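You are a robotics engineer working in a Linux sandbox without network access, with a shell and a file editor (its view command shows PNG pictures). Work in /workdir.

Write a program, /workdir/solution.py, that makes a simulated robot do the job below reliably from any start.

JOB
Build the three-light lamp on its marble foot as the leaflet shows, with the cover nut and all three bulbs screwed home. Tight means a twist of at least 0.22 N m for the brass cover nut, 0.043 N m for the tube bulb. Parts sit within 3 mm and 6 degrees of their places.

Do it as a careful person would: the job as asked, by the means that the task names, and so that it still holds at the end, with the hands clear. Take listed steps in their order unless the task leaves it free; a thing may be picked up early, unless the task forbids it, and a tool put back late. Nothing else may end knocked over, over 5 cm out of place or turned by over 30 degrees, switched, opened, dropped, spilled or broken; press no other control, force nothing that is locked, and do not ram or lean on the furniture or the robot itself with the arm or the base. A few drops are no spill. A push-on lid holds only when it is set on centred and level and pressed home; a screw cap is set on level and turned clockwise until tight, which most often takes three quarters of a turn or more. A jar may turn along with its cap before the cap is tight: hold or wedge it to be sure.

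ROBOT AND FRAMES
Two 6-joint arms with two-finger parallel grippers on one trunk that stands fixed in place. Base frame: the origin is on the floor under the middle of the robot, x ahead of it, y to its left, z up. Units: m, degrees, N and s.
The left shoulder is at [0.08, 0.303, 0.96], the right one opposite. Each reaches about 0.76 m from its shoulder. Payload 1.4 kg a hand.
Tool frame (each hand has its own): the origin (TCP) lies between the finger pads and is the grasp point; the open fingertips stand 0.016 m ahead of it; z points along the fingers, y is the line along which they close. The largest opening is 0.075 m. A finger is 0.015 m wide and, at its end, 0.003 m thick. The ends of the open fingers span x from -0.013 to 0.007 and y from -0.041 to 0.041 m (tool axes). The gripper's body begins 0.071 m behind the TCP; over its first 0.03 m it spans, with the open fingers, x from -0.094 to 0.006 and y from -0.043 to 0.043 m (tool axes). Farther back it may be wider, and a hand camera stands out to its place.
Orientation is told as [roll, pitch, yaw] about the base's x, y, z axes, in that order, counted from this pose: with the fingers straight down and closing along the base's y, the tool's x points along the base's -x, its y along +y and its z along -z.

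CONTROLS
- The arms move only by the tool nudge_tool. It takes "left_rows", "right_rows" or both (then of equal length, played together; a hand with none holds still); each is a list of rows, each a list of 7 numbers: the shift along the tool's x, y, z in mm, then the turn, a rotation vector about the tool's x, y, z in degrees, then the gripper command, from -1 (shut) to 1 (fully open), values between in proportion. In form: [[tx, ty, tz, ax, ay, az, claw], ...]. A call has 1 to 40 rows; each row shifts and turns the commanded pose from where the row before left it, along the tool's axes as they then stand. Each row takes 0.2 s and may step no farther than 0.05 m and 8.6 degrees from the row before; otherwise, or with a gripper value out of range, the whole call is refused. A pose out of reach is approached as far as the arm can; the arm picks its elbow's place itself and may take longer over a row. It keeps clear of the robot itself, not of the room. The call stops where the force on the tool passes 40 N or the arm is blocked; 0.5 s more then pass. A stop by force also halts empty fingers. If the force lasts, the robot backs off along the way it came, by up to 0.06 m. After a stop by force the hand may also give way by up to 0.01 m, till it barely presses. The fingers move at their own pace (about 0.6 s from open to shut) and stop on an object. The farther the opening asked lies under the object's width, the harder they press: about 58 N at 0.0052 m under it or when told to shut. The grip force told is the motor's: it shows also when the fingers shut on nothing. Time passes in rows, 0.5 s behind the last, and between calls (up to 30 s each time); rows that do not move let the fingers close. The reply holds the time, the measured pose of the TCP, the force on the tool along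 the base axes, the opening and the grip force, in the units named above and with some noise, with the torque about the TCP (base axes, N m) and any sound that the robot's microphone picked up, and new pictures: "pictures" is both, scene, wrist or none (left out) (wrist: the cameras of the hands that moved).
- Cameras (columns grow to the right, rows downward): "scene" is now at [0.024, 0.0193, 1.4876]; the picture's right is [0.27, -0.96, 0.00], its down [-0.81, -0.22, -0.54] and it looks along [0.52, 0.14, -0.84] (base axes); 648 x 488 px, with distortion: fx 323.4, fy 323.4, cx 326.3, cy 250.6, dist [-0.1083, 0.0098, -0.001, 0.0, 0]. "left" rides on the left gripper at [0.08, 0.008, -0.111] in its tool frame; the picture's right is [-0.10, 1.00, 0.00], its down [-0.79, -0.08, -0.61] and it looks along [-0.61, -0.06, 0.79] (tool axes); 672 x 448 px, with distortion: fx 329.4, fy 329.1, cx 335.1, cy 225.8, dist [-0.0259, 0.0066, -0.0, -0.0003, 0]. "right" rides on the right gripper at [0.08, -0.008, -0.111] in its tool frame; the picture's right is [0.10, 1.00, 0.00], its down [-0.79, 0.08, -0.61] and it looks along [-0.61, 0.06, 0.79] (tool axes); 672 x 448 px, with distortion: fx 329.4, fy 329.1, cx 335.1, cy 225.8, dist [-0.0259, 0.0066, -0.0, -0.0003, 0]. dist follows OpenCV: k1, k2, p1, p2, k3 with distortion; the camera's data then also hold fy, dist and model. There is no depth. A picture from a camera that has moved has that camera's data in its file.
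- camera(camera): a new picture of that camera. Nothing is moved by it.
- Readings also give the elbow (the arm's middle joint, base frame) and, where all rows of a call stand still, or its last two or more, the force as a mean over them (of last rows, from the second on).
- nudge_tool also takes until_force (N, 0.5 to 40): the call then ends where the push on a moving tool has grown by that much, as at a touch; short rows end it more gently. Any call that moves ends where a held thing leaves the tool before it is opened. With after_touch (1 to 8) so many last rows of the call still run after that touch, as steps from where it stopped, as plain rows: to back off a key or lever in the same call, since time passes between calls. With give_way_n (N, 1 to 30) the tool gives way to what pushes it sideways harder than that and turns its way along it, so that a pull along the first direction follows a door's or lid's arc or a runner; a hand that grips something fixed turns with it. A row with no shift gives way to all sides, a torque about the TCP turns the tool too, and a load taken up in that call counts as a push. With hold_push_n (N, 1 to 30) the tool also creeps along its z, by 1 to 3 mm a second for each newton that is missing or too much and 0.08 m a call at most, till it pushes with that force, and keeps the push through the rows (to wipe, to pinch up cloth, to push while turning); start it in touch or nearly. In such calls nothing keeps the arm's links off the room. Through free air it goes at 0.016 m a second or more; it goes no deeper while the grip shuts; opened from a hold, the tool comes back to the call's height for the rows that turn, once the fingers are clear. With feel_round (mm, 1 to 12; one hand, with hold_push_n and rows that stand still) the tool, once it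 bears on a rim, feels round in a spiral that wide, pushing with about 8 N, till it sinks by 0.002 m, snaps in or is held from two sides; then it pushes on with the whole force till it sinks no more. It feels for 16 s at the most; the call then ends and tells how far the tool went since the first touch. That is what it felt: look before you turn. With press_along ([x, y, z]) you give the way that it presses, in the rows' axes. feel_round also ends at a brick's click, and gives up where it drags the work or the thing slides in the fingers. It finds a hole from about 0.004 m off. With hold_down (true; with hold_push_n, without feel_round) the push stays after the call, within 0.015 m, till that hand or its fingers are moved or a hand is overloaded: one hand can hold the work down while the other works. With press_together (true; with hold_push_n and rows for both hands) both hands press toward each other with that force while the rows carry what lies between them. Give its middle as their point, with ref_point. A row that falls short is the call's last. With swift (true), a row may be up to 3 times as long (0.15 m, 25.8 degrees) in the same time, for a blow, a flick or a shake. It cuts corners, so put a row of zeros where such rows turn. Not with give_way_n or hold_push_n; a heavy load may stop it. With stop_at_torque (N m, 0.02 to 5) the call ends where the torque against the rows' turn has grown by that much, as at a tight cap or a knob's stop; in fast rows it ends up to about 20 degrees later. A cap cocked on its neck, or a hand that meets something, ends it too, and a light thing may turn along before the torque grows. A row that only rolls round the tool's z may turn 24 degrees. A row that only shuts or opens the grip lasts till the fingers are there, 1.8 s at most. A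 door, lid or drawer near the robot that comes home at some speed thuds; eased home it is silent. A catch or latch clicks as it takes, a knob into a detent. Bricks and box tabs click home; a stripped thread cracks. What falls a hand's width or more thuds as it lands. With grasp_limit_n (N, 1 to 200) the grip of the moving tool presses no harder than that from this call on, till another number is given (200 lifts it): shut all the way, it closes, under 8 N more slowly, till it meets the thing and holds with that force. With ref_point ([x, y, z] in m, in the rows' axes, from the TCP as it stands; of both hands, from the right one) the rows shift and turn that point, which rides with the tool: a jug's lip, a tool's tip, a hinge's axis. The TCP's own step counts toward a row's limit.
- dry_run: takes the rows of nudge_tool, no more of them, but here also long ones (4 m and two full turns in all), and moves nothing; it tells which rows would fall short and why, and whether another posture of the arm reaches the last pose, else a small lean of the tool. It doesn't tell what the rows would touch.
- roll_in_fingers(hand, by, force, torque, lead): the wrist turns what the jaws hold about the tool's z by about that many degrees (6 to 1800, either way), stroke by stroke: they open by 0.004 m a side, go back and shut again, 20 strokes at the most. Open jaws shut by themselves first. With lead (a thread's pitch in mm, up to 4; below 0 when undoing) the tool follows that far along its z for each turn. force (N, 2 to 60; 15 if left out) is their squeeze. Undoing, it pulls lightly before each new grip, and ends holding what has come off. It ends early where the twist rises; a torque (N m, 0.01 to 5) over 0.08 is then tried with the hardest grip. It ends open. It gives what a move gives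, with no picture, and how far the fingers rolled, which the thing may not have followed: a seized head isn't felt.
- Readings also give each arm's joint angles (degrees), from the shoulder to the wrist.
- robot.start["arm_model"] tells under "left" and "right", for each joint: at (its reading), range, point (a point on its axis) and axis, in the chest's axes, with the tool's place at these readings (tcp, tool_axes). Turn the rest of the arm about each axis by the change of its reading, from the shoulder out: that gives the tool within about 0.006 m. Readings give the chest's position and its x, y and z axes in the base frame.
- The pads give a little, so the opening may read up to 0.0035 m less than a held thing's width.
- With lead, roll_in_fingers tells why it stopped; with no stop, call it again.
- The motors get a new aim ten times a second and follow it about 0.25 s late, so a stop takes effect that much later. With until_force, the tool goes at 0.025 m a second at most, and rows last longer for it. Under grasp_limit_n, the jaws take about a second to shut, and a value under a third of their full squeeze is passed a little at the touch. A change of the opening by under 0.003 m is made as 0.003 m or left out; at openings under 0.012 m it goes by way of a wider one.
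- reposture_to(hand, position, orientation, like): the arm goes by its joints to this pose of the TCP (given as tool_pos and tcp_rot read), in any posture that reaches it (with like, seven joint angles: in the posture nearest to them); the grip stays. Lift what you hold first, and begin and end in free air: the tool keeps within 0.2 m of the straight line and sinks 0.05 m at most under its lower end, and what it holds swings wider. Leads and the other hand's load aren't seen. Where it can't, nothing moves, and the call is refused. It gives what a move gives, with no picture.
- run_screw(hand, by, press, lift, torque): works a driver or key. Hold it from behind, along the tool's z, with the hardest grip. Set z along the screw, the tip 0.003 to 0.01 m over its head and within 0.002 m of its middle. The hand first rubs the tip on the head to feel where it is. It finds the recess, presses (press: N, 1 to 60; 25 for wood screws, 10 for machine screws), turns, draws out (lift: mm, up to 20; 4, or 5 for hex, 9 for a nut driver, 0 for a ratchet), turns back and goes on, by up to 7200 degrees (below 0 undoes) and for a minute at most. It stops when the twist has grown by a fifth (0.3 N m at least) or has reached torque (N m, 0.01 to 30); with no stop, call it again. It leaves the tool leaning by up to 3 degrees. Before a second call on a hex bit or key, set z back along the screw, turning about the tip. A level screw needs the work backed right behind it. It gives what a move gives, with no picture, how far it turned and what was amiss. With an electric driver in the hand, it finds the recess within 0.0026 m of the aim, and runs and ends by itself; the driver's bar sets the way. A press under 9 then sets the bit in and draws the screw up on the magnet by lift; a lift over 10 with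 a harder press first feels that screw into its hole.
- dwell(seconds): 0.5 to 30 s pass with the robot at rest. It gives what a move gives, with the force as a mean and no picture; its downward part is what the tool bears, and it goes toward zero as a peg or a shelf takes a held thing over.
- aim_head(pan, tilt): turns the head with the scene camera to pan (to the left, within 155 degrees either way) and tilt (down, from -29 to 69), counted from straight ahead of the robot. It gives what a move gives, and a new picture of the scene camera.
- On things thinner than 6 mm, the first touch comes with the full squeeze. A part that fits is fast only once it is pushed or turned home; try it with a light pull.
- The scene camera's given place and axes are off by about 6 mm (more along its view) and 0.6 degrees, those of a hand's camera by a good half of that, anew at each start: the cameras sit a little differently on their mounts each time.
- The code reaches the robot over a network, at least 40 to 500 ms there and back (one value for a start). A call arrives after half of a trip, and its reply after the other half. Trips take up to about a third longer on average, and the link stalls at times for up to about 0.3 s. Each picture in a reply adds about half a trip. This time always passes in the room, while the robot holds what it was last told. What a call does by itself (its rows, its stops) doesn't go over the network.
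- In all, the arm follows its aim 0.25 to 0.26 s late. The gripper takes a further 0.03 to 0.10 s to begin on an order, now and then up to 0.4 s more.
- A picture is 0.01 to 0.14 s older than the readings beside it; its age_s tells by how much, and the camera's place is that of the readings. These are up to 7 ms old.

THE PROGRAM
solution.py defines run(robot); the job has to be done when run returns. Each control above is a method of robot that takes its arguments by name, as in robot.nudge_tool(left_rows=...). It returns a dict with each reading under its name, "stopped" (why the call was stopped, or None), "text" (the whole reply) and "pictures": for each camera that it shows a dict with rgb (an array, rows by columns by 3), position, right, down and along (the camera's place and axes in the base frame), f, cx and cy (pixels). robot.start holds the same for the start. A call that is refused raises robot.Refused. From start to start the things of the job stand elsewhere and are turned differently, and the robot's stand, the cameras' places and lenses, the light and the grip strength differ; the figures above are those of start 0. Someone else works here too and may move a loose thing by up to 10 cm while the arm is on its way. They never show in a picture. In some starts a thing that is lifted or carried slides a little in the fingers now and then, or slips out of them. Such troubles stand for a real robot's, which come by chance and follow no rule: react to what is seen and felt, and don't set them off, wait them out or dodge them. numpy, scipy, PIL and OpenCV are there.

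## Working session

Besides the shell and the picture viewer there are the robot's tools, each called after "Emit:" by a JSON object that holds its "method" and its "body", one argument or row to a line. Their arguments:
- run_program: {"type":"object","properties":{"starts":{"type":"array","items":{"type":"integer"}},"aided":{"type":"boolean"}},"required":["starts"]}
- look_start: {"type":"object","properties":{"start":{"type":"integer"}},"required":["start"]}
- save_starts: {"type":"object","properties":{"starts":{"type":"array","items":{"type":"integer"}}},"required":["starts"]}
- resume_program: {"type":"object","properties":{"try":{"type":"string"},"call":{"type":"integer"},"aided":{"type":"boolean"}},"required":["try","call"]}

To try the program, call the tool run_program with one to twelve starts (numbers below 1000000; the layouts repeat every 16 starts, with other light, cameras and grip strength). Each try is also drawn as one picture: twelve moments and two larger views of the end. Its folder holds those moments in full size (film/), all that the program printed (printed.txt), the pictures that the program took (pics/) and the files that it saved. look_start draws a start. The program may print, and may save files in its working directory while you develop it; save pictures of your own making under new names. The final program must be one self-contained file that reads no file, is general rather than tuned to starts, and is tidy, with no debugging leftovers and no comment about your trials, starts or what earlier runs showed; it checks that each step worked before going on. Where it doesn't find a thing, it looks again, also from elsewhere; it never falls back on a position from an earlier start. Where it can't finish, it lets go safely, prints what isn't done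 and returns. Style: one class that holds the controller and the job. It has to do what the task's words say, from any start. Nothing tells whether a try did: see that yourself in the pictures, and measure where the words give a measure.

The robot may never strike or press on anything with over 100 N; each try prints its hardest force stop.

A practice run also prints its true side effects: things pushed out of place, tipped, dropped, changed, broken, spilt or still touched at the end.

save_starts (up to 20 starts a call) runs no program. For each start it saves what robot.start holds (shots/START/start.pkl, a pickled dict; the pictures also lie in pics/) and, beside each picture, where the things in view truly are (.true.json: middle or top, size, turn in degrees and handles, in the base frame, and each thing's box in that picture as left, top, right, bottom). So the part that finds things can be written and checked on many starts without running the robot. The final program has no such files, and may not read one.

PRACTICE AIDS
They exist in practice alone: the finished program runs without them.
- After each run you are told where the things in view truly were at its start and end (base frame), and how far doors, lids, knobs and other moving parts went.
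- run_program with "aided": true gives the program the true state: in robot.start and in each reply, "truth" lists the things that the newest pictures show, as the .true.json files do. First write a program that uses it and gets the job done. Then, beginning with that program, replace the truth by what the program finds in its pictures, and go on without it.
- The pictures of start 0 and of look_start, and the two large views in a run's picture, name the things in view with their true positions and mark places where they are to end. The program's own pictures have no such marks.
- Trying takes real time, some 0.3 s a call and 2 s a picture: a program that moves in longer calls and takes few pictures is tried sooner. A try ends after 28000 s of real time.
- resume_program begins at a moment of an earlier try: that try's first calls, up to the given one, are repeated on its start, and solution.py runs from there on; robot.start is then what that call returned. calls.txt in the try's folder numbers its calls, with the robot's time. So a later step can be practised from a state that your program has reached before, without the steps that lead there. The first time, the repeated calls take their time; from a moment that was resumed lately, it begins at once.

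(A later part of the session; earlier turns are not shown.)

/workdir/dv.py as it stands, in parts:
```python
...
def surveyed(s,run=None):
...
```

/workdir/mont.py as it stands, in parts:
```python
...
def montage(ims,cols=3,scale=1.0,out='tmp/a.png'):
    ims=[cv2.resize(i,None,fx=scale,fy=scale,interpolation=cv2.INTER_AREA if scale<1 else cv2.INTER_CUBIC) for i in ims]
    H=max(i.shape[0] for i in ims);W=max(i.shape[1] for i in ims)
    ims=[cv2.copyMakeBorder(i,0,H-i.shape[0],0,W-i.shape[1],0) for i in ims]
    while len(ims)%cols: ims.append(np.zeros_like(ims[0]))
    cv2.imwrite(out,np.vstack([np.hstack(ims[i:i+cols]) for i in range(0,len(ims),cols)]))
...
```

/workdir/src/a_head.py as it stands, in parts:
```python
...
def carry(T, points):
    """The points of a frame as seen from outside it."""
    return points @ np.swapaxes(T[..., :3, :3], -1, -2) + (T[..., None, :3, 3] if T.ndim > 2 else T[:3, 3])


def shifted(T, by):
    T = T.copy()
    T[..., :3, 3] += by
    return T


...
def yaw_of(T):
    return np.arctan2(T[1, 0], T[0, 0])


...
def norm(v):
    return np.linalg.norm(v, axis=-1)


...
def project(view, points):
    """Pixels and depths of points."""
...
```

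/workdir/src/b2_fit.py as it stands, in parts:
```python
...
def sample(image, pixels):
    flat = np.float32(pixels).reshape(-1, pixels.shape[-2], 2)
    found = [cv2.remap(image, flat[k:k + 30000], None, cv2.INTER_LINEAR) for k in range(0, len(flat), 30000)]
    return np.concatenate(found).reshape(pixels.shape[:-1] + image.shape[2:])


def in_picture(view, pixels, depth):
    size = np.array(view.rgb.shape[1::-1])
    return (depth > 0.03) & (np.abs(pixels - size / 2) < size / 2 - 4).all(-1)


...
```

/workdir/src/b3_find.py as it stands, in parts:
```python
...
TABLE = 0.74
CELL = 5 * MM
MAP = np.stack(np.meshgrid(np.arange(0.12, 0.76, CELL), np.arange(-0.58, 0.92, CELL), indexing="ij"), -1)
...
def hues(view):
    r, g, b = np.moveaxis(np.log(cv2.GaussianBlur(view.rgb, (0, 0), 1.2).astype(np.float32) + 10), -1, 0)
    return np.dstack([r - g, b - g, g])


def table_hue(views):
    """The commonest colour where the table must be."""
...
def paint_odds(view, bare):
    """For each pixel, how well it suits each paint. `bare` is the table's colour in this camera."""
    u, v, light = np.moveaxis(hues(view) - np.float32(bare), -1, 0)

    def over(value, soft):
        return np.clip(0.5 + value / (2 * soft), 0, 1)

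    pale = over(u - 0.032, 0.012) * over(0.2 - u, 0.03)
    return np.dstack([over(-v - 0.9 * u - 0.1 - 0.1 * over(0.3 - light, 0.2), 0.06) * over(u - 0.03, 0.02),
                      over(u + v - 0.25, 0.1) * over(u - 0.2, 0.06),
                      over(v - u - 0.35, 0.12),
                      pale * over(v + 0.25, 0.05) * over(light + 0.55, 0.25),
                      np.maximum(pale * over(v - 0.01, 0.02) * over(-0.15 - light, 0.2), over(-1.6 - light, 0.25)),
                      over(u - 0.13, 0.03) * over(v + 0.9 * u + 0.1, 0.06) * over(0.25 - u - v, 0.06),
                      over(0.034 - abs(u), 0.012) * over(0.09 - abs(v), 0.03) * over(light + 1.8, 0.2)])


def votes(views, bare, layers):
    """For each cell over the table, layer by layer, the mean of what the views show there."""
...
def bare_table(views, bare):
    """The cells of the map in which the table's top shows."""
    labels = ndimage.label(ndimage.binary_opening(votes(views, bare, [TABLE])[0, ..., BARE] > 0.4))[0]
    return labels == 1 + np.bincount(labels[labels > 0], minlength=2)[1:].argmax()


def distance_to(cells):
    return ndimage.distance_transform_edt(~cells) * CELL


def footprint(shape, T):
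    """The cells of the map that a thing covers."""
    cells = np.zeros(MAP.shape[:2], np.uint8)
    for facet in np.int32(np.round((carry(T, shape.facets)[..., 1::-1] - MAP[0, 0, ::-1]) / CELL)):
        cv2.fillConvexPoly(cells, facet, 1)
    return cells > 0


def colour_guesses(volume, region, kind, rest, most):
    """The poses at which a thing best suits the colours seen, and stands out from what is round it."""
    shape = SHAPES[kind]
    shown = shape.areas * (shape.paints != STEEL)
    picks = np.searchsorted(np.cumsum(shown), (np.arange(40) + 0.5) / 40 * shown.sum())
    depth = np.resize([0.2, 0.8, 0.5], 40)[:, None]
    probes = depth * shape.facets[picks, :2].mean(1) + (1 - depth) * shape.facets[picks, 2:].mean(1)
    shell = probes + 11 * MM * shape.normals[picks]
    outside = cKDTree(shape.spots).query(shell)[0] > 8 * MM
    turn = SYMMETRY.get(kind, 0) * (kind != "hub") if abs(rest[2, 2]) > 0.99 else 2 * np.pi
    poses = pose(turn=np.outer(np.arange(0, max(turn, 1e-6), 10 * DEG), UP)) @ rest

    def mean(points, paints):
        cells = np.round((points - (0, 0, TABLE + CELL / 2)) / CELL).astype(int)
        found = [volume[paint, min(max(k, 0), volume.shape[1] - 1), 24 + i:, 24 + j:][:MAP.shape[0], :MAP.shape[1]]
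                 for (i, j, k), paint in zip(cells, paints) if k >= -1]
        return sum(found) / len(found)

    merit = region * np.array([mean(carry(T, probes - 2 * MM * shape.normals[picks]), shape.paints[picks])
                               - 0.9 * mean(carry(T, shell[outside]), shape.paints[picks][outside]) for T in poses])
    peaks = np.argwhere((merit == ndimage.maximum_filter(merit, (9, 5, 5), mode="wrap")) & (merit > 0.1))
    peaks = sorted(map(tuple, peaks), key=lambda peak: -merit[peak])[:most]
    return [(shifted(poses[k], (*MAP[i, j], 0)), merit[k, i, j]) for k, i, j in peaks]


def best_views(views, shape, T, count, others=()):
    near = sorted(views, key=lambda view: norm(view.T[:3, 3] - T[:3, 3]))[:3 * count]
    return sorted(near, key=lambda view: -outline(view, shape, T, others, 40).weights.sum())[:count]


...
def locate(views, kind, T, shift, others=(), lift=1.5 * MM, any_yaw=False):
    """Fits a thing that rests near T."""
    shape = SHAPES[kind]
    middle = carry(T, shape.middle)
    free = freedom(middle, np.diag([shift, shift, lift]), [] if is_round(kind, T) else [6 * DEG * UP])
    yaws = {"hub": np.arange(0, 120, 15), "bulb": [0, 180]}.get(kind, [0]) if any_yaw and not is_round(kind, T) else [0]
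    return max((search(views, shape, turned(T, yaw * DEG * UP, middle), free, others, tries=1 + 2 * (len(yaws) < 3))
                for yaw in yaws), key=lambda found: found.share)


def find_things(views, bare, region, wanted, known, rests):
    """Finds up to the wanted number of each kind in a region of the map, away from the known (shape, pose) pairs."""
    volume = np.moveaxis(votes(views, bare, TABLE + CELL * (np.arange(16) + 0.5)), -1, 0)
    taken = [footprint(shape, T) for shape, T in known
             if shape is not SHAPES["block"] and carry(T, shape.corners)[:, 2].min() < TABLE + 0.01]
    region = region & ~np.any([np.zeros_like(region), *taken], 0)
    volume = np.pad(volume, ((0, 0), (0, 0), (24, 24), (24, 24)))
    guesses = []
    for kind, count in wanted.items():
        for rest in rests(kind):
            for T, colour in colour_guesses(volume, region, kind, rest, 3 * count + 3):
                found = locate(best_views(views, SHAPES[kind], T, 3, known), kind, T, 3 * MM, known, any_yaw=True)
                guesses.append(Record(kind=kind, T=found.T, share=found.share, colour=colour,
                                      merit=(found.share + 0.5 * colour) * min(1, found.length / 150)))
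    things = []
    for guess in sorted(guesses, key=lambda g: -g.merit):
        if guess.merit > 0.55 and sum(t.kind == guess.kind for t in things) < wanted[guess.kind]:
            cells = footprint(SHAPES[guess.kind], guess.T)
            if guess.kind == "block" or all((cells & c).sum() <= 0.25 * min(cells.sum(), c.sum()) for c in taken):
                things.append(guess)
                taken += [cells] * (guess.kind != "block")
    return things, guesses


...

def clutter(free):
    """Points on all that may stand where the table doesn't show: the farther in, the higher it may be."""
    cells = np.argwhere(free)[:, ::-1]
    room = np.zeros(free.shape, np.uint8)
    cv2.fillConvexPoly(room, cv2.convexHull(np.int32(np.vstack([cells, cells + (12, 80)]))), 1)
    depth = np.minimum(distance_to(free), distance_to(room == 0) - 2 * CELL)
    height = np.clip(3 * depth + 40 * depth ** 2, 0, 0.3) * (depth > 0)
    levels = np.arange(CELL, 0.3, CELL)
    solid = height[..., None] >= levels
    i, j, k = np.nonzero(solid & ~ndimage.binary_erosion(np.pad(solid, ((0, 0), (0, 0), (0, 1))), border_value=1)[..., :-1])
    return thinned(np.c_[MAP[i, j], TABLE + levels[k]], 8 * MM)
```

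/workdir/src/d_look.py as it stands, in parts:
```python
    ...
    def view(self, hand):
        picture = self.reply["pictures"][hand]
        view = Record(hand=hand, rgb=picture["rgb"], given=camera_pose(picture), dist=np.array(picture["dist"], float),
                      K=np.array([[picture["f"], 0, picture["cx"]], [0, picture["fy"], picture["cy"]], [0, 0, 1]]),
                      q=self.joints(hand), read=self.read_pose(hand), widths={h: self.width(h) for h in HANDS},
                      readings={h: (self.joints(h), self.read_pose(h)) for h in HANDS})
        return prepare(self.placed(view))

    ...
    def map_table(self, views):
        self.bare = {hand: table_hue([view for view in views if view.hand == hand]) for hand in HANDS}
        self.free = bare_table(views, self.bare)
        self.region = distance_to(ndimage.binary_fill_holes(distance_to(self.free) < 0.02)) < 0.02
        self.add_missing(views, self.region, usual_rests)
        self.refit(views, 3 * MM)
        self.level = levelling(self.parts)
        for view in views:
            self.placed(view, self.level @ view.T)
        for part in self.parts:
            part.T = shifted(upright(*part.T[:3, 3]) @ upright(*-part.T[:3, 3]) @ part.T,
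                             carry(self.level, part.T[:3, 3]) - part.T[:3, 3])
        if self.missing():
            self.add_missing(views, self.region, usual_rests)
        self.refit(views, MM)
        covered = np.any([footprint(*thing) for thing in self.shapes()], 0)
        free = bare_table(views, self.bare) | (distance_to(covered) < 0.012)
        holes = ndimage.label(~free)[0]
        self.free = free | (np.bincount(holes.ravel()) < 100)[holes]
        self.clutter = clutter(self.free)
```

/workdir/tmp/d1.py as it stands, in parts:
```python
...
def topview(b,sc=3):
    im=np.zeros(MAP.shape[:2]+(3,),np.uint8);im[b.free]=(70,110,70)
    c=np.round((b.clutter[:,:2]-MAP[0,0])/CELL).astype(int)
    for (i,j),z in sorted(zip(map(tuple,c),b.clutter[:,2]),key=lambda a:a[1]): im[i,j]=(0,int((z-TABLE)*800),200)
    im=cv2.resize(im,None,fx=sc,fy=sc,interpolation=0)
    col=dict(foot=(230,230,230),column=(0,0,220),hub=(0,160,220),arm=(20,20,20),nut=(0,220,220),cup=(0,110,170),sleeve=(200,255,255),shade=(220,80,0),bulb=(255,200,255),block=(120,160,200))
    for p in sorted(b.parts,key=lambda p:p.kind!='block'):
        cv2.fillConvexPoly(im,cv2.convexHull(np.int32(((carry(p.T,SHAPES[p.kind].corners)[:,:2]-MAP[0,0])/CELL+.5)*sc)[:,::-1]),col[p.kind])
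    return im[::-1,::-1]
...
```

View /workdir/tmp/a.png

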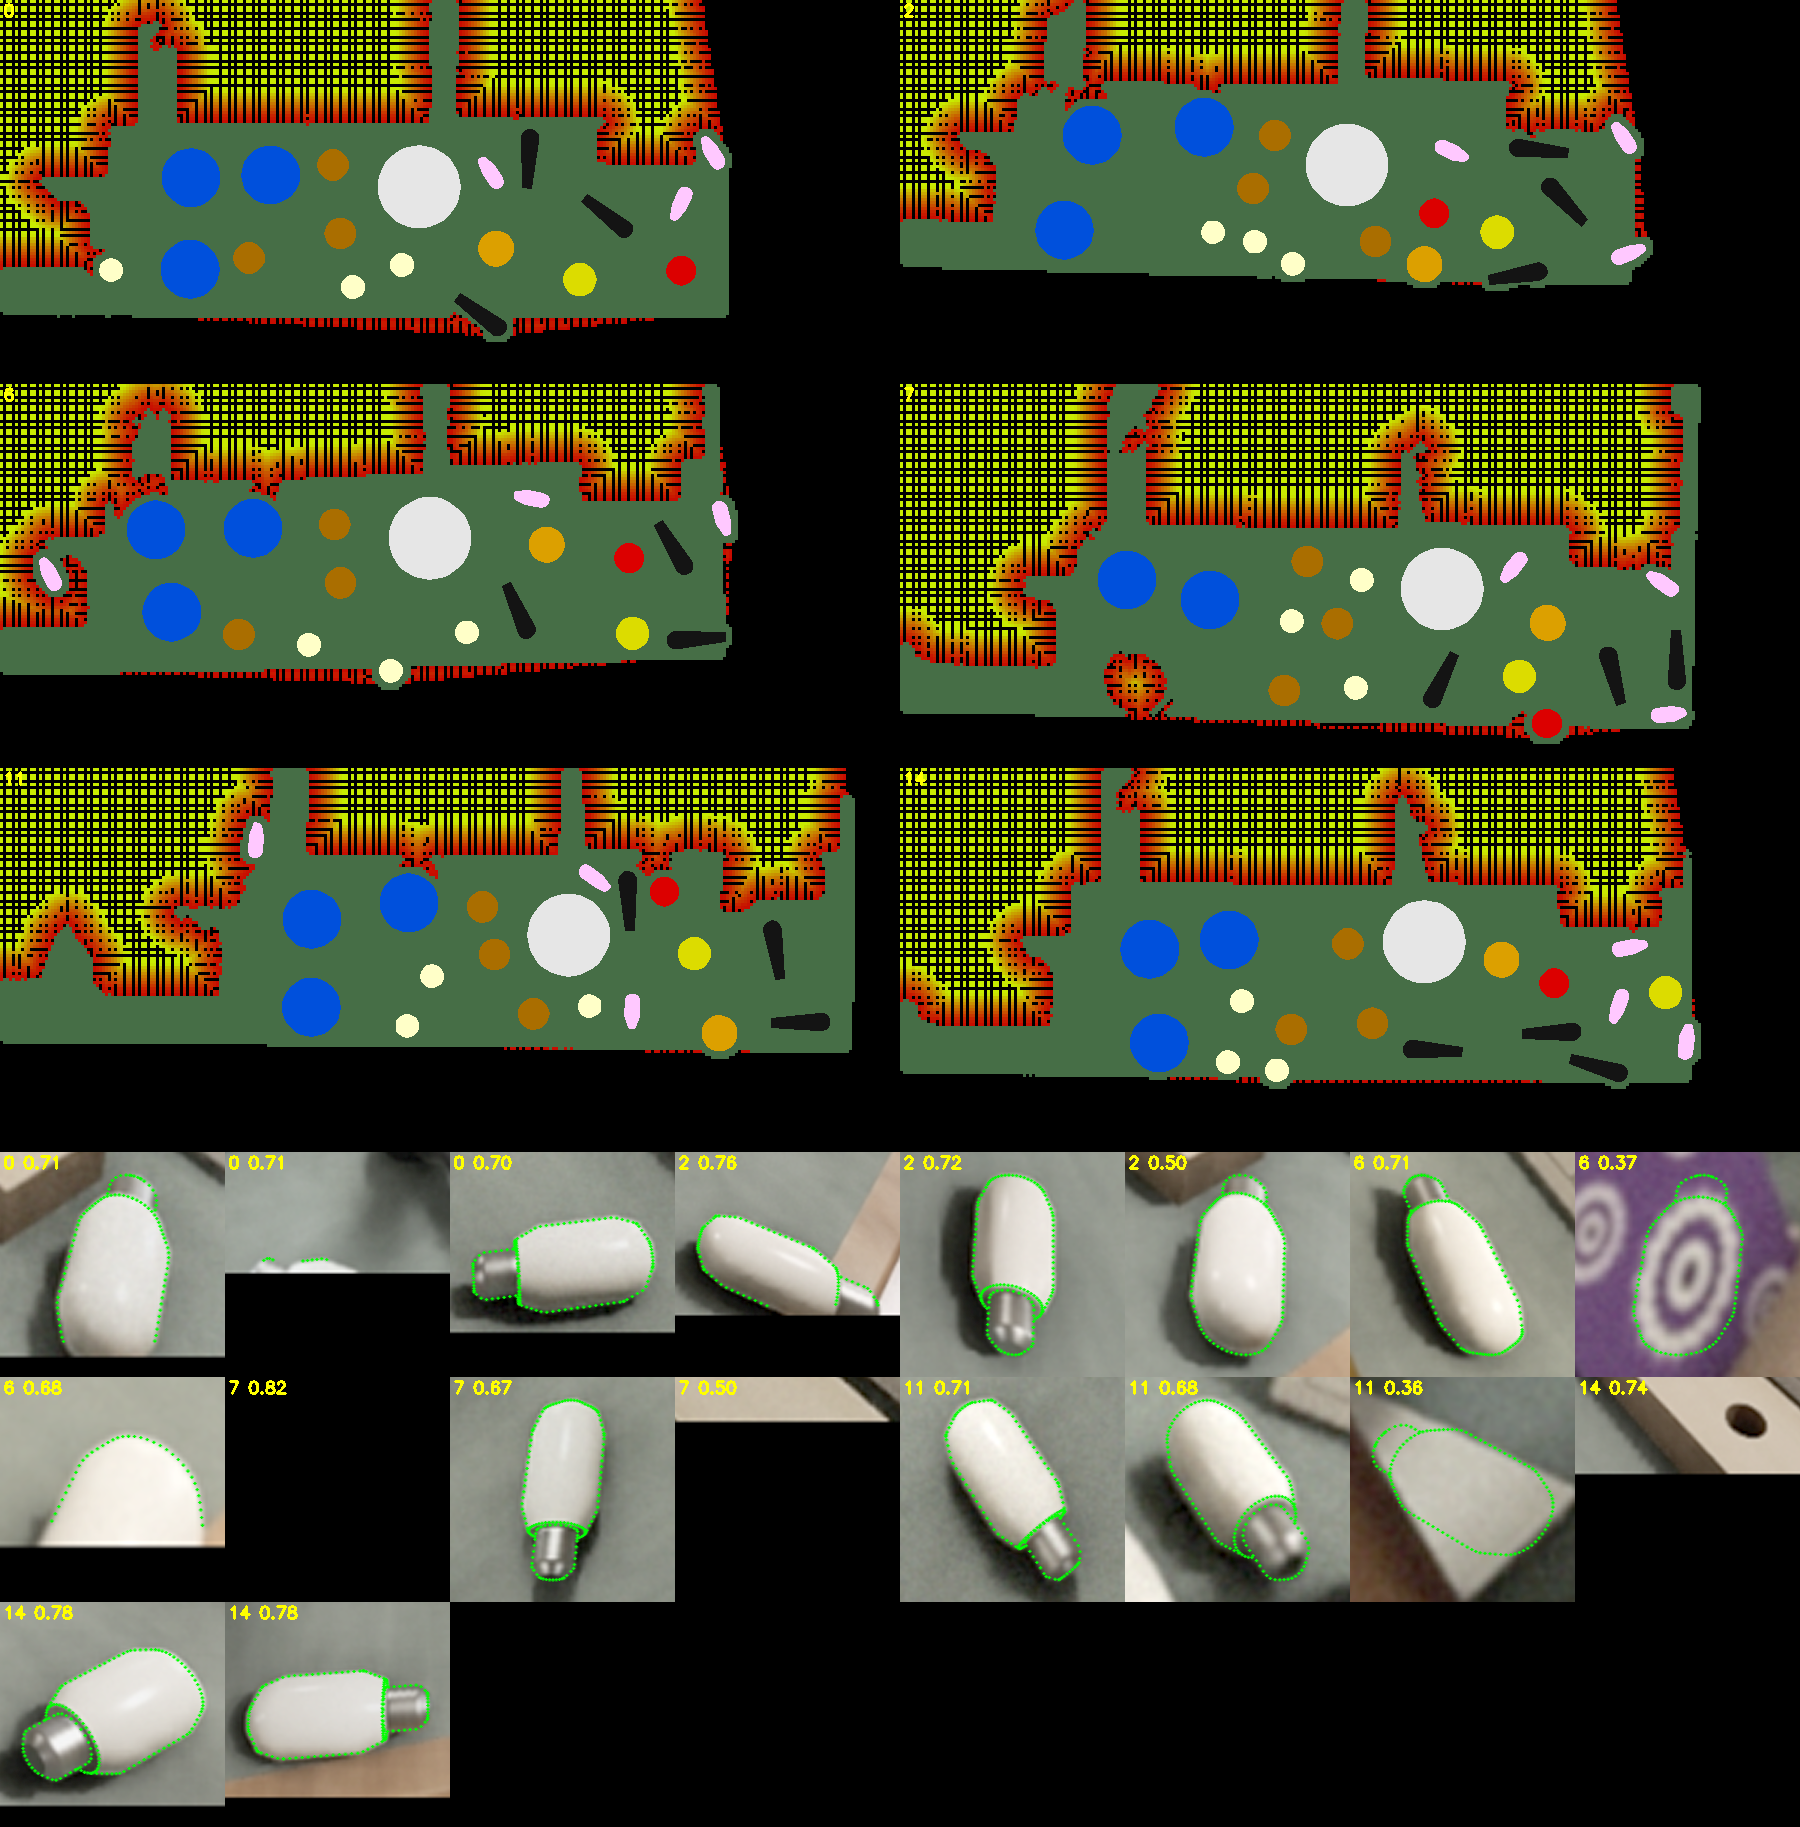

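```bash
cd /workdir && python - <<'E'
s=open('src/b3_find.py').read()
s=s.replace('''    near = sorted(views, key=lambda view: norm(view.T[:3, 3] - T[:3, 3]))[:3 * count]
''','''    middle = carry(T, shape.middle)
    near = sorted([view for view in views if in_picture(view, *project(view, middle))],
                  key=lambda view: norm(view.T[:3, 3] - middle))[:2 * count + 1]
''')
s=s.replace('''def footprint(''','''def hull_of(cells):
    hull = np.zeros(MAP.shape[:2], np.uint8)
    return cv2.fillConvexPoly(hull, cv2.convexHull(np.int32(cells[:, ::-1])), 1) > 0


def footprint(''')
a=s.index('def clutter(');b=s.index('    height = np.clip(3')
s=s[:a]+'''def clutter(free, top):
    """Points on all that may stand where the table's top doesn't show: the farther in, the higher it may be."""
    cells = np.argwhere(top)
    depth = np.minimum(distance_to(free), distance_to(~hull_of(np.vstack([cells, cells + (80, 12)]))) - 2 * CELL)
'''+s[b:]
s=s.replace('merit=(found.share + 0.5 * colour) * min(1, found.length / 150)))','merit=(found.share + 0.3 * min(colour, 0.5)) * min(1, found.length / 150)))')
open('src/b3_find.py','w').write(s)
s=open('src/d_look.py').read()
s=s.replace('''        self.region = distance_to(ndimage.binary_fill_holes(distance_to(self.free) < 0.02)) < 0.02
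''','''        self.region = (distance_to(hull_of(np.argwhere(self.free))) < 0.025) & (distance_to(self.free) < 0.08)
''')
s=s.replace('''        free = bare_table(views, self.bare) | (distance_to(covered) < 0.012)
''','''        top = bare_table(views, self.bare)
        free = top | (distance_to(covered) < 0.012)
''').replace('clutter(self.free)','clutter(self.free, top)')
open('src/d_look.py','w').write(s)
E
cat > tmp/d2.py <<'E'
import sys;sys.path.insert(0,'/workdir')
from dv import *
for s in (0,6,11):
    b,V,X=surveyed(s);bare={h:table_hue([v for v in V if v.hand==h]) for h in HANDS};free=bare_table(V,bare)
    region=(distance_to(hull_of(np.argwhere(free))) < 0.025) & (distance_to(free) < 0.08)
    th,gs=find_things(V,bare,region,dict(block=1,bulb=3),[],usual_rests)
    for g in gs: print(s,g.kind,carry(g.T,SHAPES[g.kind].middle),round(yaw_of(g.T)/DEG),round(g.share,2),round(g.colour,2))
E
python tmp/d2.py
```

```text
0 block [0.53 0.77 0.75] 170 0.11 0.49
0 block [0.38 0.78 0.75] 155 0.12 0.48
0 block [0.36 0.79 0.75] 19 0.13 0.47
0 block [0.54 0.82 0.75] 152 0.02 0.44
0 block [0.49 0.82 0.75] 108 0.19 0.44
0 block [0.33 0.8  0.75] 85 0.2 0.43
0 bulb [0.47 0.1  0.75] -146 0.69 0.76
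0 bulb [0.46 0.1  0.75] -136 0.42 0.7
0 bulb [ 0.42 -0.21  0.75] -40 0.4 0.68
0 bulb [ 0.5  -0.27  0.75] -151 0.74 0.67
0 bulb [ 0.42 -0.22  0.75] -22 0.58 0.66
0 bulb [ 0.49 -0.28  0.75] 29 0.55 0.59
0 bulb [0.68 0.7  0.75] 157 0.41 0.52
0 bulb [0.31 0.75 0.75] -81 0.2 0.52
0 bulb [0.49 0.24 0.75] 120 0.31 0.49
0 bulb [0.31 0.74 0.75] -92 0.18 0.48
0 bulb [0.32 0.25 0.75] 140 0.18 0.45
0 bulb [ 0.52 -0.09  0.75] -168 0.2 0.45
0 bulb [0.31 0.73 0.77] 0 0.25 0.52
0 bulb [0.31 0.25 0.77] 0 0.23 0.51
0 bulb [0.28 0.33 0.77] 0 0.28 0.5
0 bulb [0.3  0.72 0.77] 0 0.16 0.48
0 bulb [0.52 0.77 0.77] 0 0.06 0.4
0 bulb [0.75 0.11 0.77] 0 0.06 0.38
0 bulb [0.6  0.74 0.77] 0 -0.03 0.38
0 bulb [0.57 0.55 0.77] 0 0.21 0.35
0 bulb [0.58 0.46 0.77] 0 -0.03 0.35
0 bulb [0.54 0.82 0.77] 0 0.3 0.33
0 bulb [0.75 0.17 0.77] 0 0.07 0.3
0 bulb [ 0.48 -0.14  0.77] 0 0.03 0.3
6 block [0.44 0.79 0.75] 173 0.13 0.49
6 block [0.37 0.84 0.75] 96 0.1 0.49
6 block [0.43 0.8  0.75] 76 -0.01 0.45
6 block [0.37 0.9  0.75] 21 0.04 0.45
6 block [0.38 0.8  0.75] 88 0.05 0.44
6 block [0.38 0.8  0.75] 1 0.07 0.44
6 bulb [0.56 0.03 0.75] -100 0.58 0.59
6 bulb [0.56 0.03 0.75] -100 0.75 0.55
6 bulb [0.7  0.71 0.75] 170 0.27 0.5
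6 bulb [0.43 0.83 0.75] -133 0.16 0.49
6 bulb [ 0.53 -0.29  0.75] 16 0.47 0.48
6 bulb [0.75 0.14 0.75] -97 0.16 0.48
6 bulb [0.75 0.16 0.75] -98 0.05 0.48
6 bulb [0.43 0.83 0.75] -169 0.27 0.47
6 bulb [ 0.75 -0.24  0.75] -82 0.08 0.47
6 bulb [0.7  0.62 0.75] -148 0.14 0.47
6 bulb [ 0.75 -0.25  0.75] 91 0.08 0.46
6 bulb [0.75 0.16 0.75] -79 0.09 0.46
6 bulb [0.32 0.4  0.77] 0 0.36 0.57
6 bulb [0.34 0.15 0.77] 0 0.23 0.5
6 bulb [0.29 0.26 0.77] 0 0.22 0.46
6 bulb [ 0.74 -0.22  0.77] 0 -0.05 0.39
6 bulb [0.61 0.48 0.77] 0 0.04 0.38
6 bulb [0.43 0.82 0.77] 0 0.12 0.38
6 bulb [0.74 0.13 0.77] 0 0.03 0.36
6 bulb [0.62 0.56 0.77] 0 0.22 0.35
6 bulb [0.65 0.02 0.77] 0 0.11 0.35
6 bulb [ 0.74 -0.18  0.77] 0 -0.06 0.33
6 bulb [0.57 0.52 0.77] 0 -0.02 0.32
6 bulb [0.61 0.77 0.77] 0 0.02 0.3
11 block [0.4  0.74 0.75] 102 0.04 0.51
11 block [0.41 0.69 0.75] 89 0.11 0.49
11 block [0.4  0.65 0.75] 92 0.1 0.48
11 block [0.4  0.7  0.75] 92 0.16 0.46
11 block [0.41 0.64 0.75] 90 0.2 0.46
11 block [0.4  0.61 0.75] 86 0.09 0.46
11 bulb [ 0.35 -0.14  0.75] -2 0.73 0.71
11 bulb [ 0.36 -0.14  0.75] -179 0.54 0.69
11 bulb [ 0.57 -0.07  0.75] -136 0.44 0.64
11 bulb [0.64 0.49 0.75] 174 0.41 0.61
11 bulb [ 0.57 -0.07  0.75] 53 0.69 0.58
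11 bulb [0.63 0.49 0.75] -176 0.32 0.58
11 bulb [0.74 0.51 0.75] 119 0.22 0.57
11 bulb [ 0.57 -0.44  0.75] -176 0.2 0.5
11 bulb [ 0.69 -0.43  0.75] -155 0.09 0.48
11 bulb [0.72 0.38 0.75] -172 0.1 0.48
11 bulb [ 0.73 -0.    0.75] 138 0.13 0.47
11 bulb [0.74 0.5  0.75] 131 0.2 0.47
11 bulb [0.41 0.2  0.77] 0 0.09 0.53
11 bulb [0.33 0.24 0.77] 0 0.16 0.49
11 bulb [ 0.36 -0.06  0.77] 0 0.23 0.45
11 bulb [ 0.61 -0.47  0.77] 0 0.15 0.44
11 bulb [ 0.55 -0.45  0.77] 0 0.11 0.43
11 bulb [ 0.66 -0.44  0.77] 0 0.04 0.41
11 bulb [ 0.71 -0.53  0.77] 0 0.06 0.37
11 bulb [0.61 0.51 0.77] 0 0.12 0.37
11 bulb [0.64 0.33 0.77] 0 0.17 0.37
11 bulb [ 0.62 -0.43  0.77] 0 0.14 0.35
11 bulb [0.71 0.5  0.77] 0 0.13 0.35
11 bulb [ 0.62 -0.38  0.77] 0 0.11 0.33
```

```bash
cd /workdir && cat > tmp/d3.py <<'E'
import sys;sys.path.insert(0,'/workdir')
from dv import *
for s,pts in ((0,[(.5,-.16,.758),(.485,-.16,.749),(.62,-.1,.78),(.31,.79,.76),(.2,.4,.74)]),(6,[(.575,-.17,.758),(.56,-.17,.749),(.66,-.1,.78)]),(11,[(.56,-.35,.758),(.545,-.36,.749),(.65,-.3,.78),(.41,.6,.76)]),(7,[(.48,-.26,.758),(.465,-.26,.749)])):
    b,V,X=surveyed(s);bare={h:table_hue([v for v in V if v.hand==h]) for h in HANDS}
    for p in pts:
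        o=[]
        for v in V:
            px,d=project(v,np.array([p]))
            if in_picture(v,px,d)[0] and sample(v.open,px)[0] and d[0]<.45: o.append(sample(hues(v),px)[0]-bare[v.hand])
        print(s,p,len(o),np.percentile(o,[15,50,85],axis=0).T.ravel() if o else '')
E
python tmp/d3.py
```

```text
0 (0.5, -0.16, 0.758) 6 [ 0.11  0.12  0.14 -0.06 -0.02 -0.02  0.34  0.39  0.5 ]
0 (0.485, -0.16, 0.749) 7 [ 0.22  0.26  0.26 -0.24 -0.19 -0.16 -1.06 -1.02 -0.98]
0 (0.62, -0.1, 0.78) 5 [ 0.08  0.08  0.1  -0.    0.    0.01  0.19  0.26  0.4 ]
0 (0.31, 0.79, 0.76) 2 [ 0.19  0.21  0.22 -0.17 -0.16 -0.14 -1.06 -1.01 -0.96]
0 (0.2, 0.4, 0.74) 2 [ 0.11  0.13  0.15 -0.05 -0.01  0.04 -1.13 -0.68 -0.24]
6 (0.575, -0.17, 0.758) 7 [ 0.11  0.12  0.13 -0.05 -0.03 -0.01  0.42  0.48  0.51]
6 (0.56, -0.17, 0.749) 7 [ 0.24  0.25  0.27 -0.22 -0.21 -0.2  -0.98 -0.97 -0.91]
6 (0.66, -0.1, 0.78) 5 [ 0.08  0.08  0.09 -0.   -0.    0.01  0.23  0.32  0.37]
11 (0.56, -0.35, 0.758) 3 [ 0.12  0.13  0.14 -0.05 -0.03 -0.02  0.54  0.54  0.58]
11 (0.545, -0.36, 0.749) 3 [ 0.23  0.25  0.27 -0.29 -0.28 -0.26 -1.26 -1.18 -1.13]
11 (0.65, -0.3, 0.78) 4 [ 0.11  0.11  0.12 -0.03 -0.02 -0.01  0.27  0.32  0.36]
11 (0.41, 0.6, 0.76) 3 [ 0.31  0.35  0.36 -0.05 -0.04 -0.01 -2.14 -2.12 -2.1 ]
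7 (0.48, -0.26, 0.758) 8 [ 0.12  0.13  0.13 -0.05 -0.03 -0.02  0.43  0.52  0.54]
7 (0.465, -0.26, 0.749) 9 [ 0.12  0.13  0.16 -0.07 -0.05 -0.03  0.21  0.42  0.5 ]
```

```bash
cd /workdir && python - <<'E'
s=open('src/b3_find.py').read()
s=s.replace('over(u - 0.13, 0.03) * over(v + 0.9 * u + 0.1, 0.06) * over(0.25 - u - v, 0.06),','over(u - 0.1, 0.02) * over(0.2 - u, 0.03) * over(v + 0.15, 0.05) * over(light + 0.1, 0.3),')
a=s.index('    merit = region * np.array(');b=s.index('def best_views(')
s=s[:a]+'''    merits = np.array([mean(carry(T, probes - 2 * MM * shape.normals[picks]), shape.paints[picks])
                       - mean(carry(T, shell[outside]), shape.paints[picks][outside]) for T in poses])
    merit = merits.max(0) * region
    peaks = np.argwhere((merit == ndimage.maximum_filter(merit, 5)) & (merit > 0.06))
    peaks = sorted(map(tuple, peaks), key=lambda peak: -merit[peak])[:most]
    return [(shifted(poses[merits[:, i, j].argmax()], (*MAP[i, j], 0)), merit[i, j]) for i, j in peaks]


'''+s[b:]
s=s.replace('''"bulb": [0, 180]}''','''"bulb": [-12, 12, 168, 192]}''')
a=s.index('    taken = [footprint(shape, T) for shape, T in known');b=s.index('    volume = np.pad(volume')
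s=s[:a]+'''    taken = []
    for shape, T in known:
        cells, heights = footprint(shape, T), carry(T, shape.corners)[:, 2] - TABLE
        if heights.min() < 0.01:
            volume[:, :int(heights.max() / CELL) + 1, cells] = 0
            taken += [cells] * (shape is not SHAPES["block"])
    region = region & ~np.any([np.zeros_like(region), *taken], 0)
'''+s[b:]
s=s.replace('colour_guesses(volume, region, kind, rest, 3 * count + 3)','colour_guesses(volume, region, kind, rest, 2 * count + 4)')
s=s.replace('''def hull_of(''','''def work_region(top):
    """The open part of the table with all that stands in it or at its rim."""
    filled = ndimage.binary_fill_holes(distance_to(top) <= 0.025)
    return distance_to(distance_to(~filled) > 0.07) < 0.095


def hull_of(''')
open('src/b3_find.py','w').write(s)
s=open('src/d_look.py').read()
s=s.replace('''        self.free = bare_table(views, self.bare)
        self.region = (distance_to(hull_of(np.argwhere(self.free))) < 0.025) & (distance_to(self.free) < 0.08)
''','''        self.region = work_region(bare_table(views, self.bare))
''')
open('src/d_look.py','w').write(s)
s=open('tmp/d1.py').read()
s=s.replace("im[b.free]=(70,110,70)","im[b.region]=(90,40,40);im[b.free]=(70,110,70)")
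open('tmp/d1.py','w').write(s)
E
python tmp/d1.py 0 2 6 7 11 14
```

```text
0 t 11.7 {} level [ 0.03 -0.63  0.  ] 13026 cup0.84/-1.6 cup0.86/0.2 foo0.89/1.4 sle0.78/0.9 col0.81/-0.4 nut0.81/-1.0 sha0.78/-0.1 cup0.79/0.9 sle0.77/0.3 sha0.75/-0.6 bul0.71/-2.4 sha0.79/-0.5 arm0.71/-0.6 bul0.70/-1.4 hub0.69/0.5 arm0.70/-0.6 bul0.71/-1.2 sle0.74/0.2 arm0.53/1.0 blo0.85/0.2
2 t 13.8 {} level [-0.11 -0.66  0.  ] 10413 cup0.85/-0.1 foo0.88/0.9 cup0.87/-1.1 nut0.80/-1.0 sle0.78/-0.3 sle0.76/-0.4 col0.79/-1.1 sha0.76/1.1 cup0.86/-0.5 sha0.77/-0.4 sle0.75/-0.2 arm0.73/1.1 hub0.71/1.0 arm0.72/0.0 sha0.71/-0.0 arm0.67/-0.3 bul0.72/-1.5 bul0.76/-0.3 bul0.39/7.2 blo0.85/0.2
6 t 17.7 {'block': 1, 'bulb': 1} level [-0.1  -1.08  0.  ] 11471 nut0.83/-0.7 foo0.86/1.2 cup0.77/-1.3 cup0.79/-0.1 arm0.72/0.3 col0.73/-1.2 sha0.74/-0.3 cup0.79/-0.1 sle0.69/0.1 sle0.65/0.3 sha0.72/-0.3 arm0.63/0.7 sle0.66/0.8 sha0.68/-1.2 bul0.71/-0.5 arm0.52/-0.0 bul0.68/-1.7 hub0.64/0.5
7 t 13.3 {'block': 1} level [ 0.13 -0.84  0.  ] 15666 nut0.87/0.0 bul0.78/-0.4 foo0.85/1.0 bul0.76/-2.0 cup0.78/-0.5 cup0.81/-0.8 cup0.79/-1.4 arm0.75/0.3 arm0.72/0.7 bul0.67/-1.6 col0.70/-0.2 arm0.72/-0.2 sha0.71/1.4 sha0.73/-2.4 sle0.68/0.3 sle0.67/-0.4 sle0.66/-0.2 hub0.69/0.0 sha0.66/0.0
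11 t 13.9 {'block': 1} level [ 0.07 -0.98  0.  ] 13817 cup0.80/1.2 foo0.82/1.3 cup0.78/0.5 bul0.71/-0.3 nut0.72/-1.5 sle0.72/0.7 bul0.68/-1.1 sha0.73/-0.9 col0.67/-1.3 sha0.72/-0.9 cup0.75/0.1 hub0.69/-0.3 sle0.65/-0.1 sle0.68/-0.3 sha0.69/-0.2 arm0.61/-0.9 arm0.63/0.2 arm0.61/-0.2 bul0.73/0.0
14 t 11.0 {} level [-0.21 -0.64  0.  ] 13901 cup0.86/0.3 cup0.86/-0.3 cup0.86/-0.4 foo0.87/1.4 nut0.83/-1.8 col0.82/-0.9 sle0.79/0.7 bul0.74/-1.0 bul0.78/-1.0 arm0.78/0.3 sle0.75/1.0 sle0.77/-0.6 sha0.74/-2.3 bul0.78/-1.8 sha0.76/0.4 sha0.79/-2.0 hub0.68/-0.3 arm0.75/1.0 arm0.53/0.4 blo0.59/1.4
```

View /workdir/tmp/a.png

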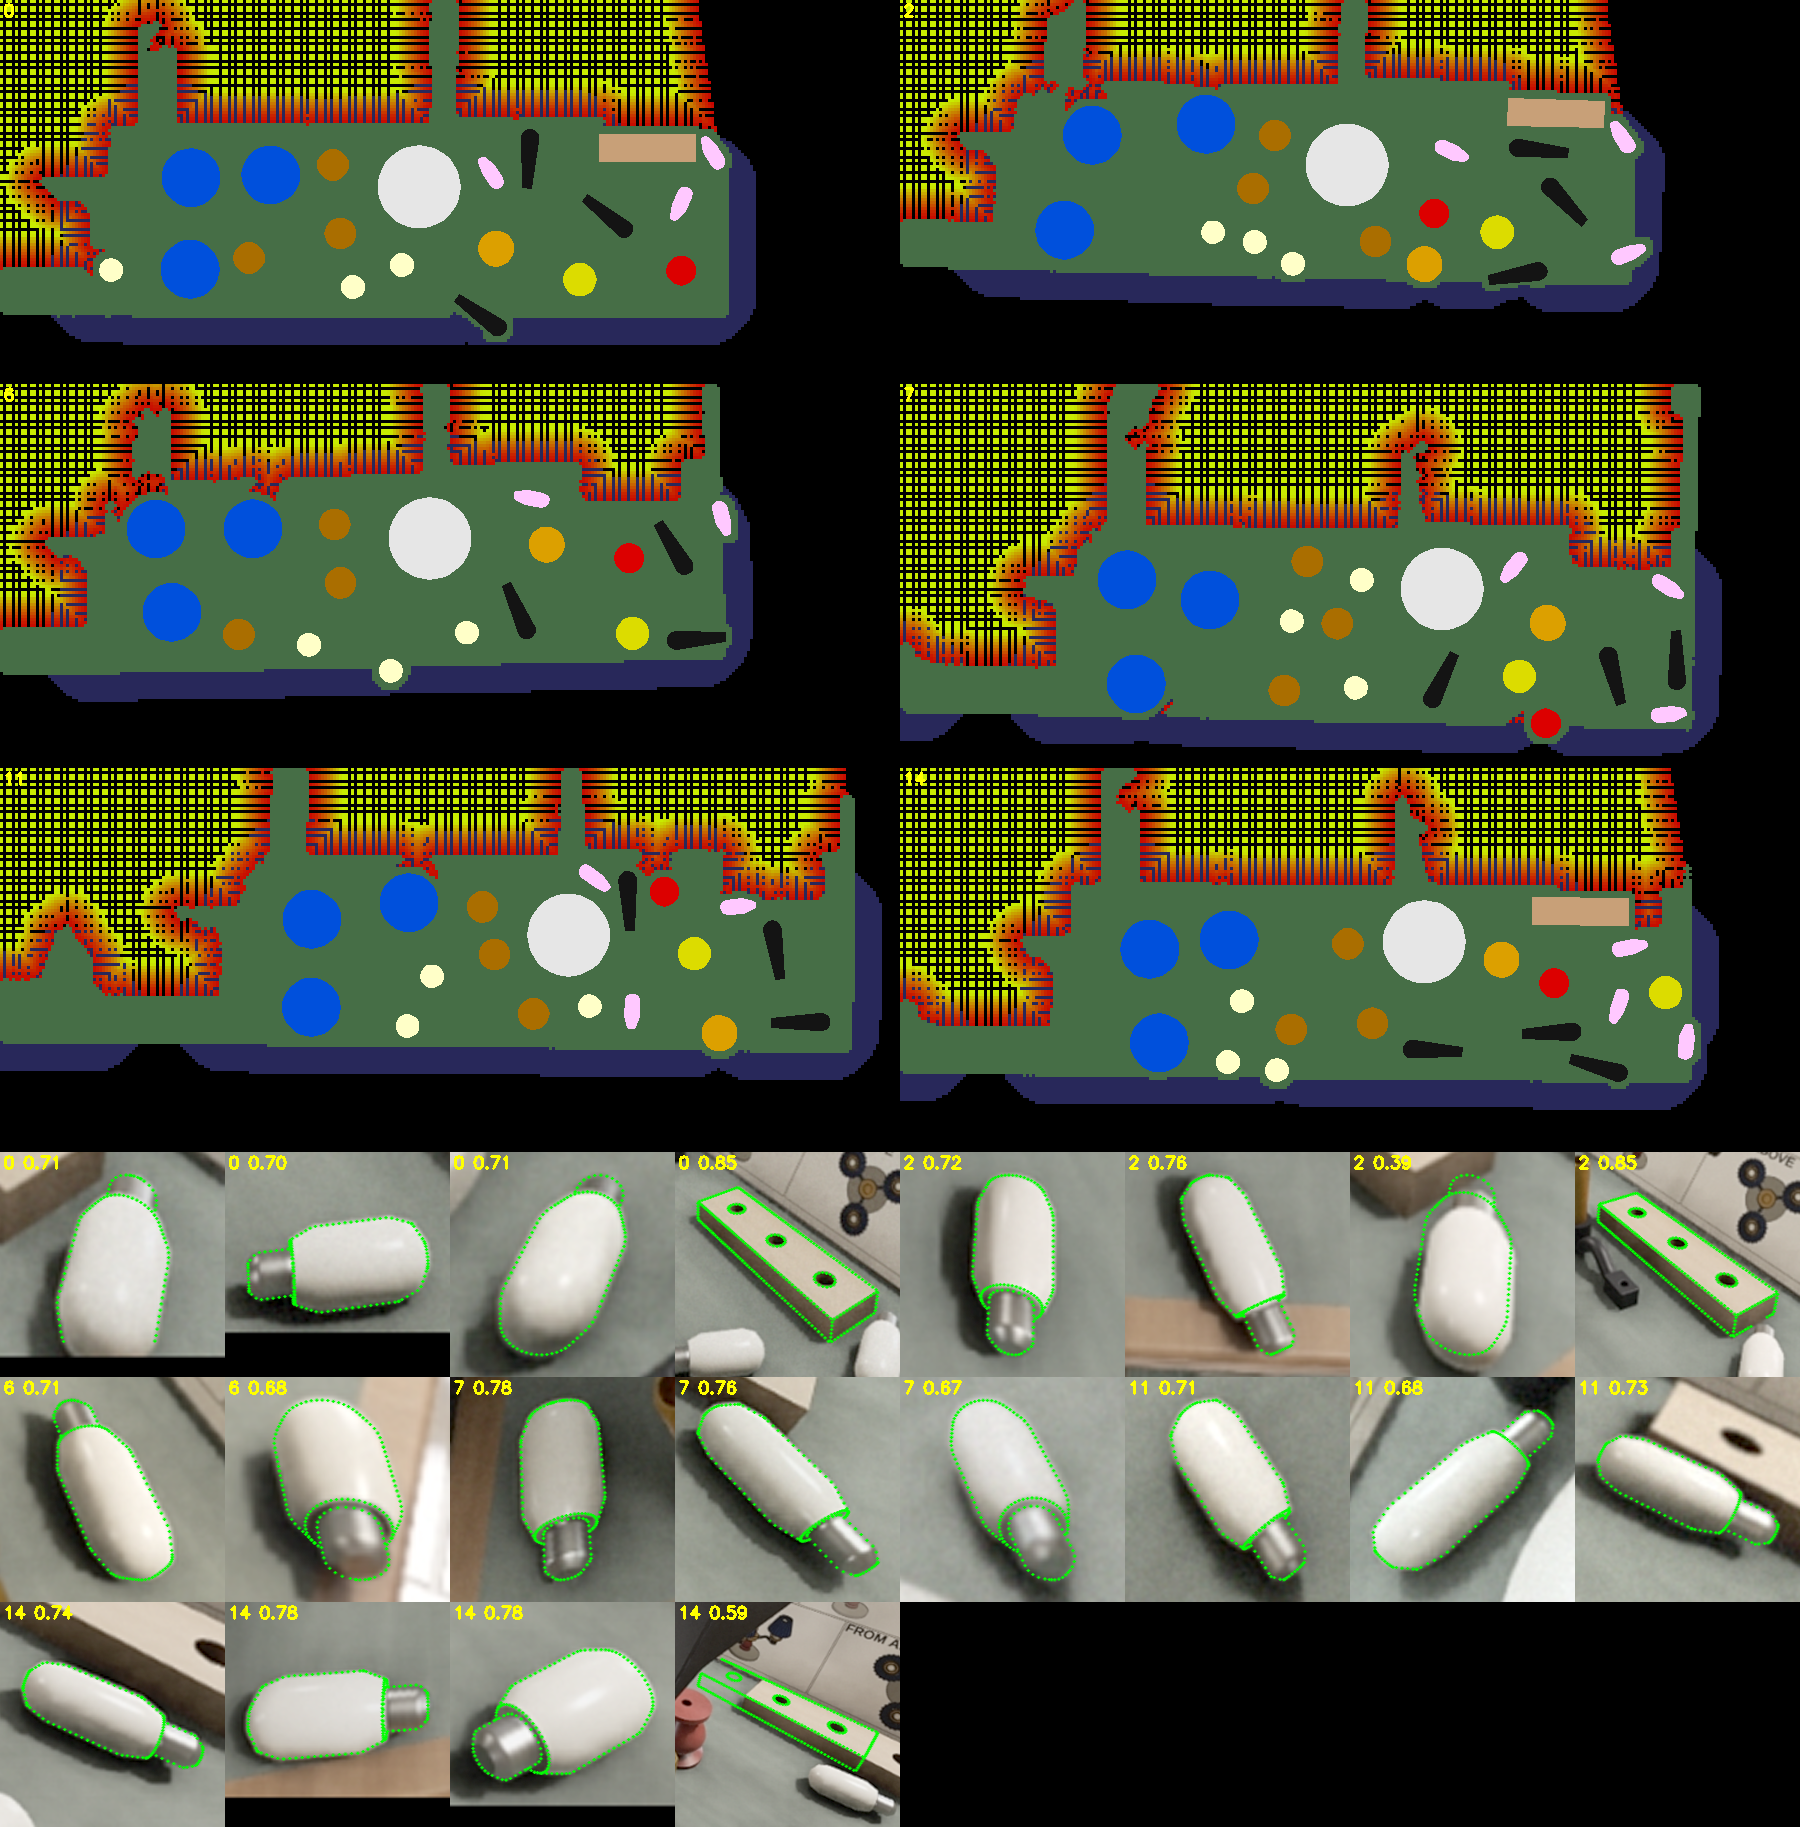

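```bash
cd /workdir && python - <<'E'
s=open('src/b3_find.py').read()
s=s.replace('''    depth = np.resize([0.2, 0.8, 0.5], 40)[:, None]
    probes = depth * shape.facets[picks, :2].mean(1) + (1 - depth) * shape.facets[picks, 2:].mean(1)
''','''    a, b = (np.arange(40) * np.array([[0.618], [0.414]]) + 0.5) % 1
    probes = (np.array([a * b, (1 - a) * b, (1 - a) * (1 - b), a * (1 - b)]).T[:, None] @ shape.facets[picks])[:, 0]
''')
open('src/b3_find.py','w').write(s)
E
cat > tmp/d2.py <<'E'
import sys;sys.path.insert(0,'/workdir')
from dv import *
ims=[]
for s in (6,7,11,14):
    b,V,X=surveyed(s);bare={h:table_hue([v for v in V if v.hand==h]) for h in HANDS};region=work_region(bare_table(V,bare))
    th,gs=find_things(V,bare,region,dict(block=1),[],usual_rests)
    for g in gs: print(s,g.kind,carry(g.T,SHAPES[g.kind].middle),round(yaw_of(g.T)/DEG),round(g.share,2),round(g.colour,2))
    vol=votes(V,bare,[TABLE+.016]);ims.append(cv2.resize(np.uint8(255*np.dstack([region*.4,vol[0,...,WOOD],vol[0,...,WOOD]]))[::-1,::-1],None,fx=2,fy=2))
montage(ims,2)
E
python tmp/d2.py
```

```text
6 block [ 0.6  -0.14  0.75] 90 0.2 0.26
6 block [ 0.6  -0.1   0.75] 94 0.09 0.23
6 block [ 0.6  -0.17  0.75] 87 0.22 0.22
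6 block [ 0.64 -0.06  0.75] 39 0.05 0.18
6 block [ 0.61 -0.07  0.75] 42 0.12 0.17
6 block [ 0.58 -0.06  0.75] 120 0.1 0.16
7 block [ 0.48 -0.29  0.75] 83 0.49 0.29
7 block [0.18 0.88 0.75] 79 0.17 0.27
7 block [0.18 0.85 0.75] 48 0.03 0.24
7 block [0.16 0.68 0.75] 110 0.01 0.24
7 block [ 0.48 -0.24  0.75] 88 0.47 0.24
7 block [ 0.49 -0.25  0.75] 108 0.13 0.23
11 block [ 0.58 -0.37  0.75] 89 0.4 0.33
11 block [ 0.58 -0.34  0.75] 90 0.27 0.26
11 block [ 0.58 -0.4   0.75] 89 0.24 0.24
11 block [ 0.58 -0.43  0.75] 24 0.01 0.22
11 block [ 0.57 -0.3   0.75] 109 0.19 0.22
11 block [ 0.37 -0.55  0.75] 7 0.12 0.21
14 block [ 0.53 -0.25  0.75] 99 0.35 0.28
14 block [ 0.53 -0.27  0.75] 91 0.3 0.27
14 block [ 0.53 -0.23  0.75] 89 0.34 0.24
14 block [ 0.52 -0.22  0.75] 90 0.51 0.23
14 block [ 0.25 -0.42  0.75] -14 0.16 0.19
14 block [ 0.53 -0.3   0.75] 100 0.24 0.18
```

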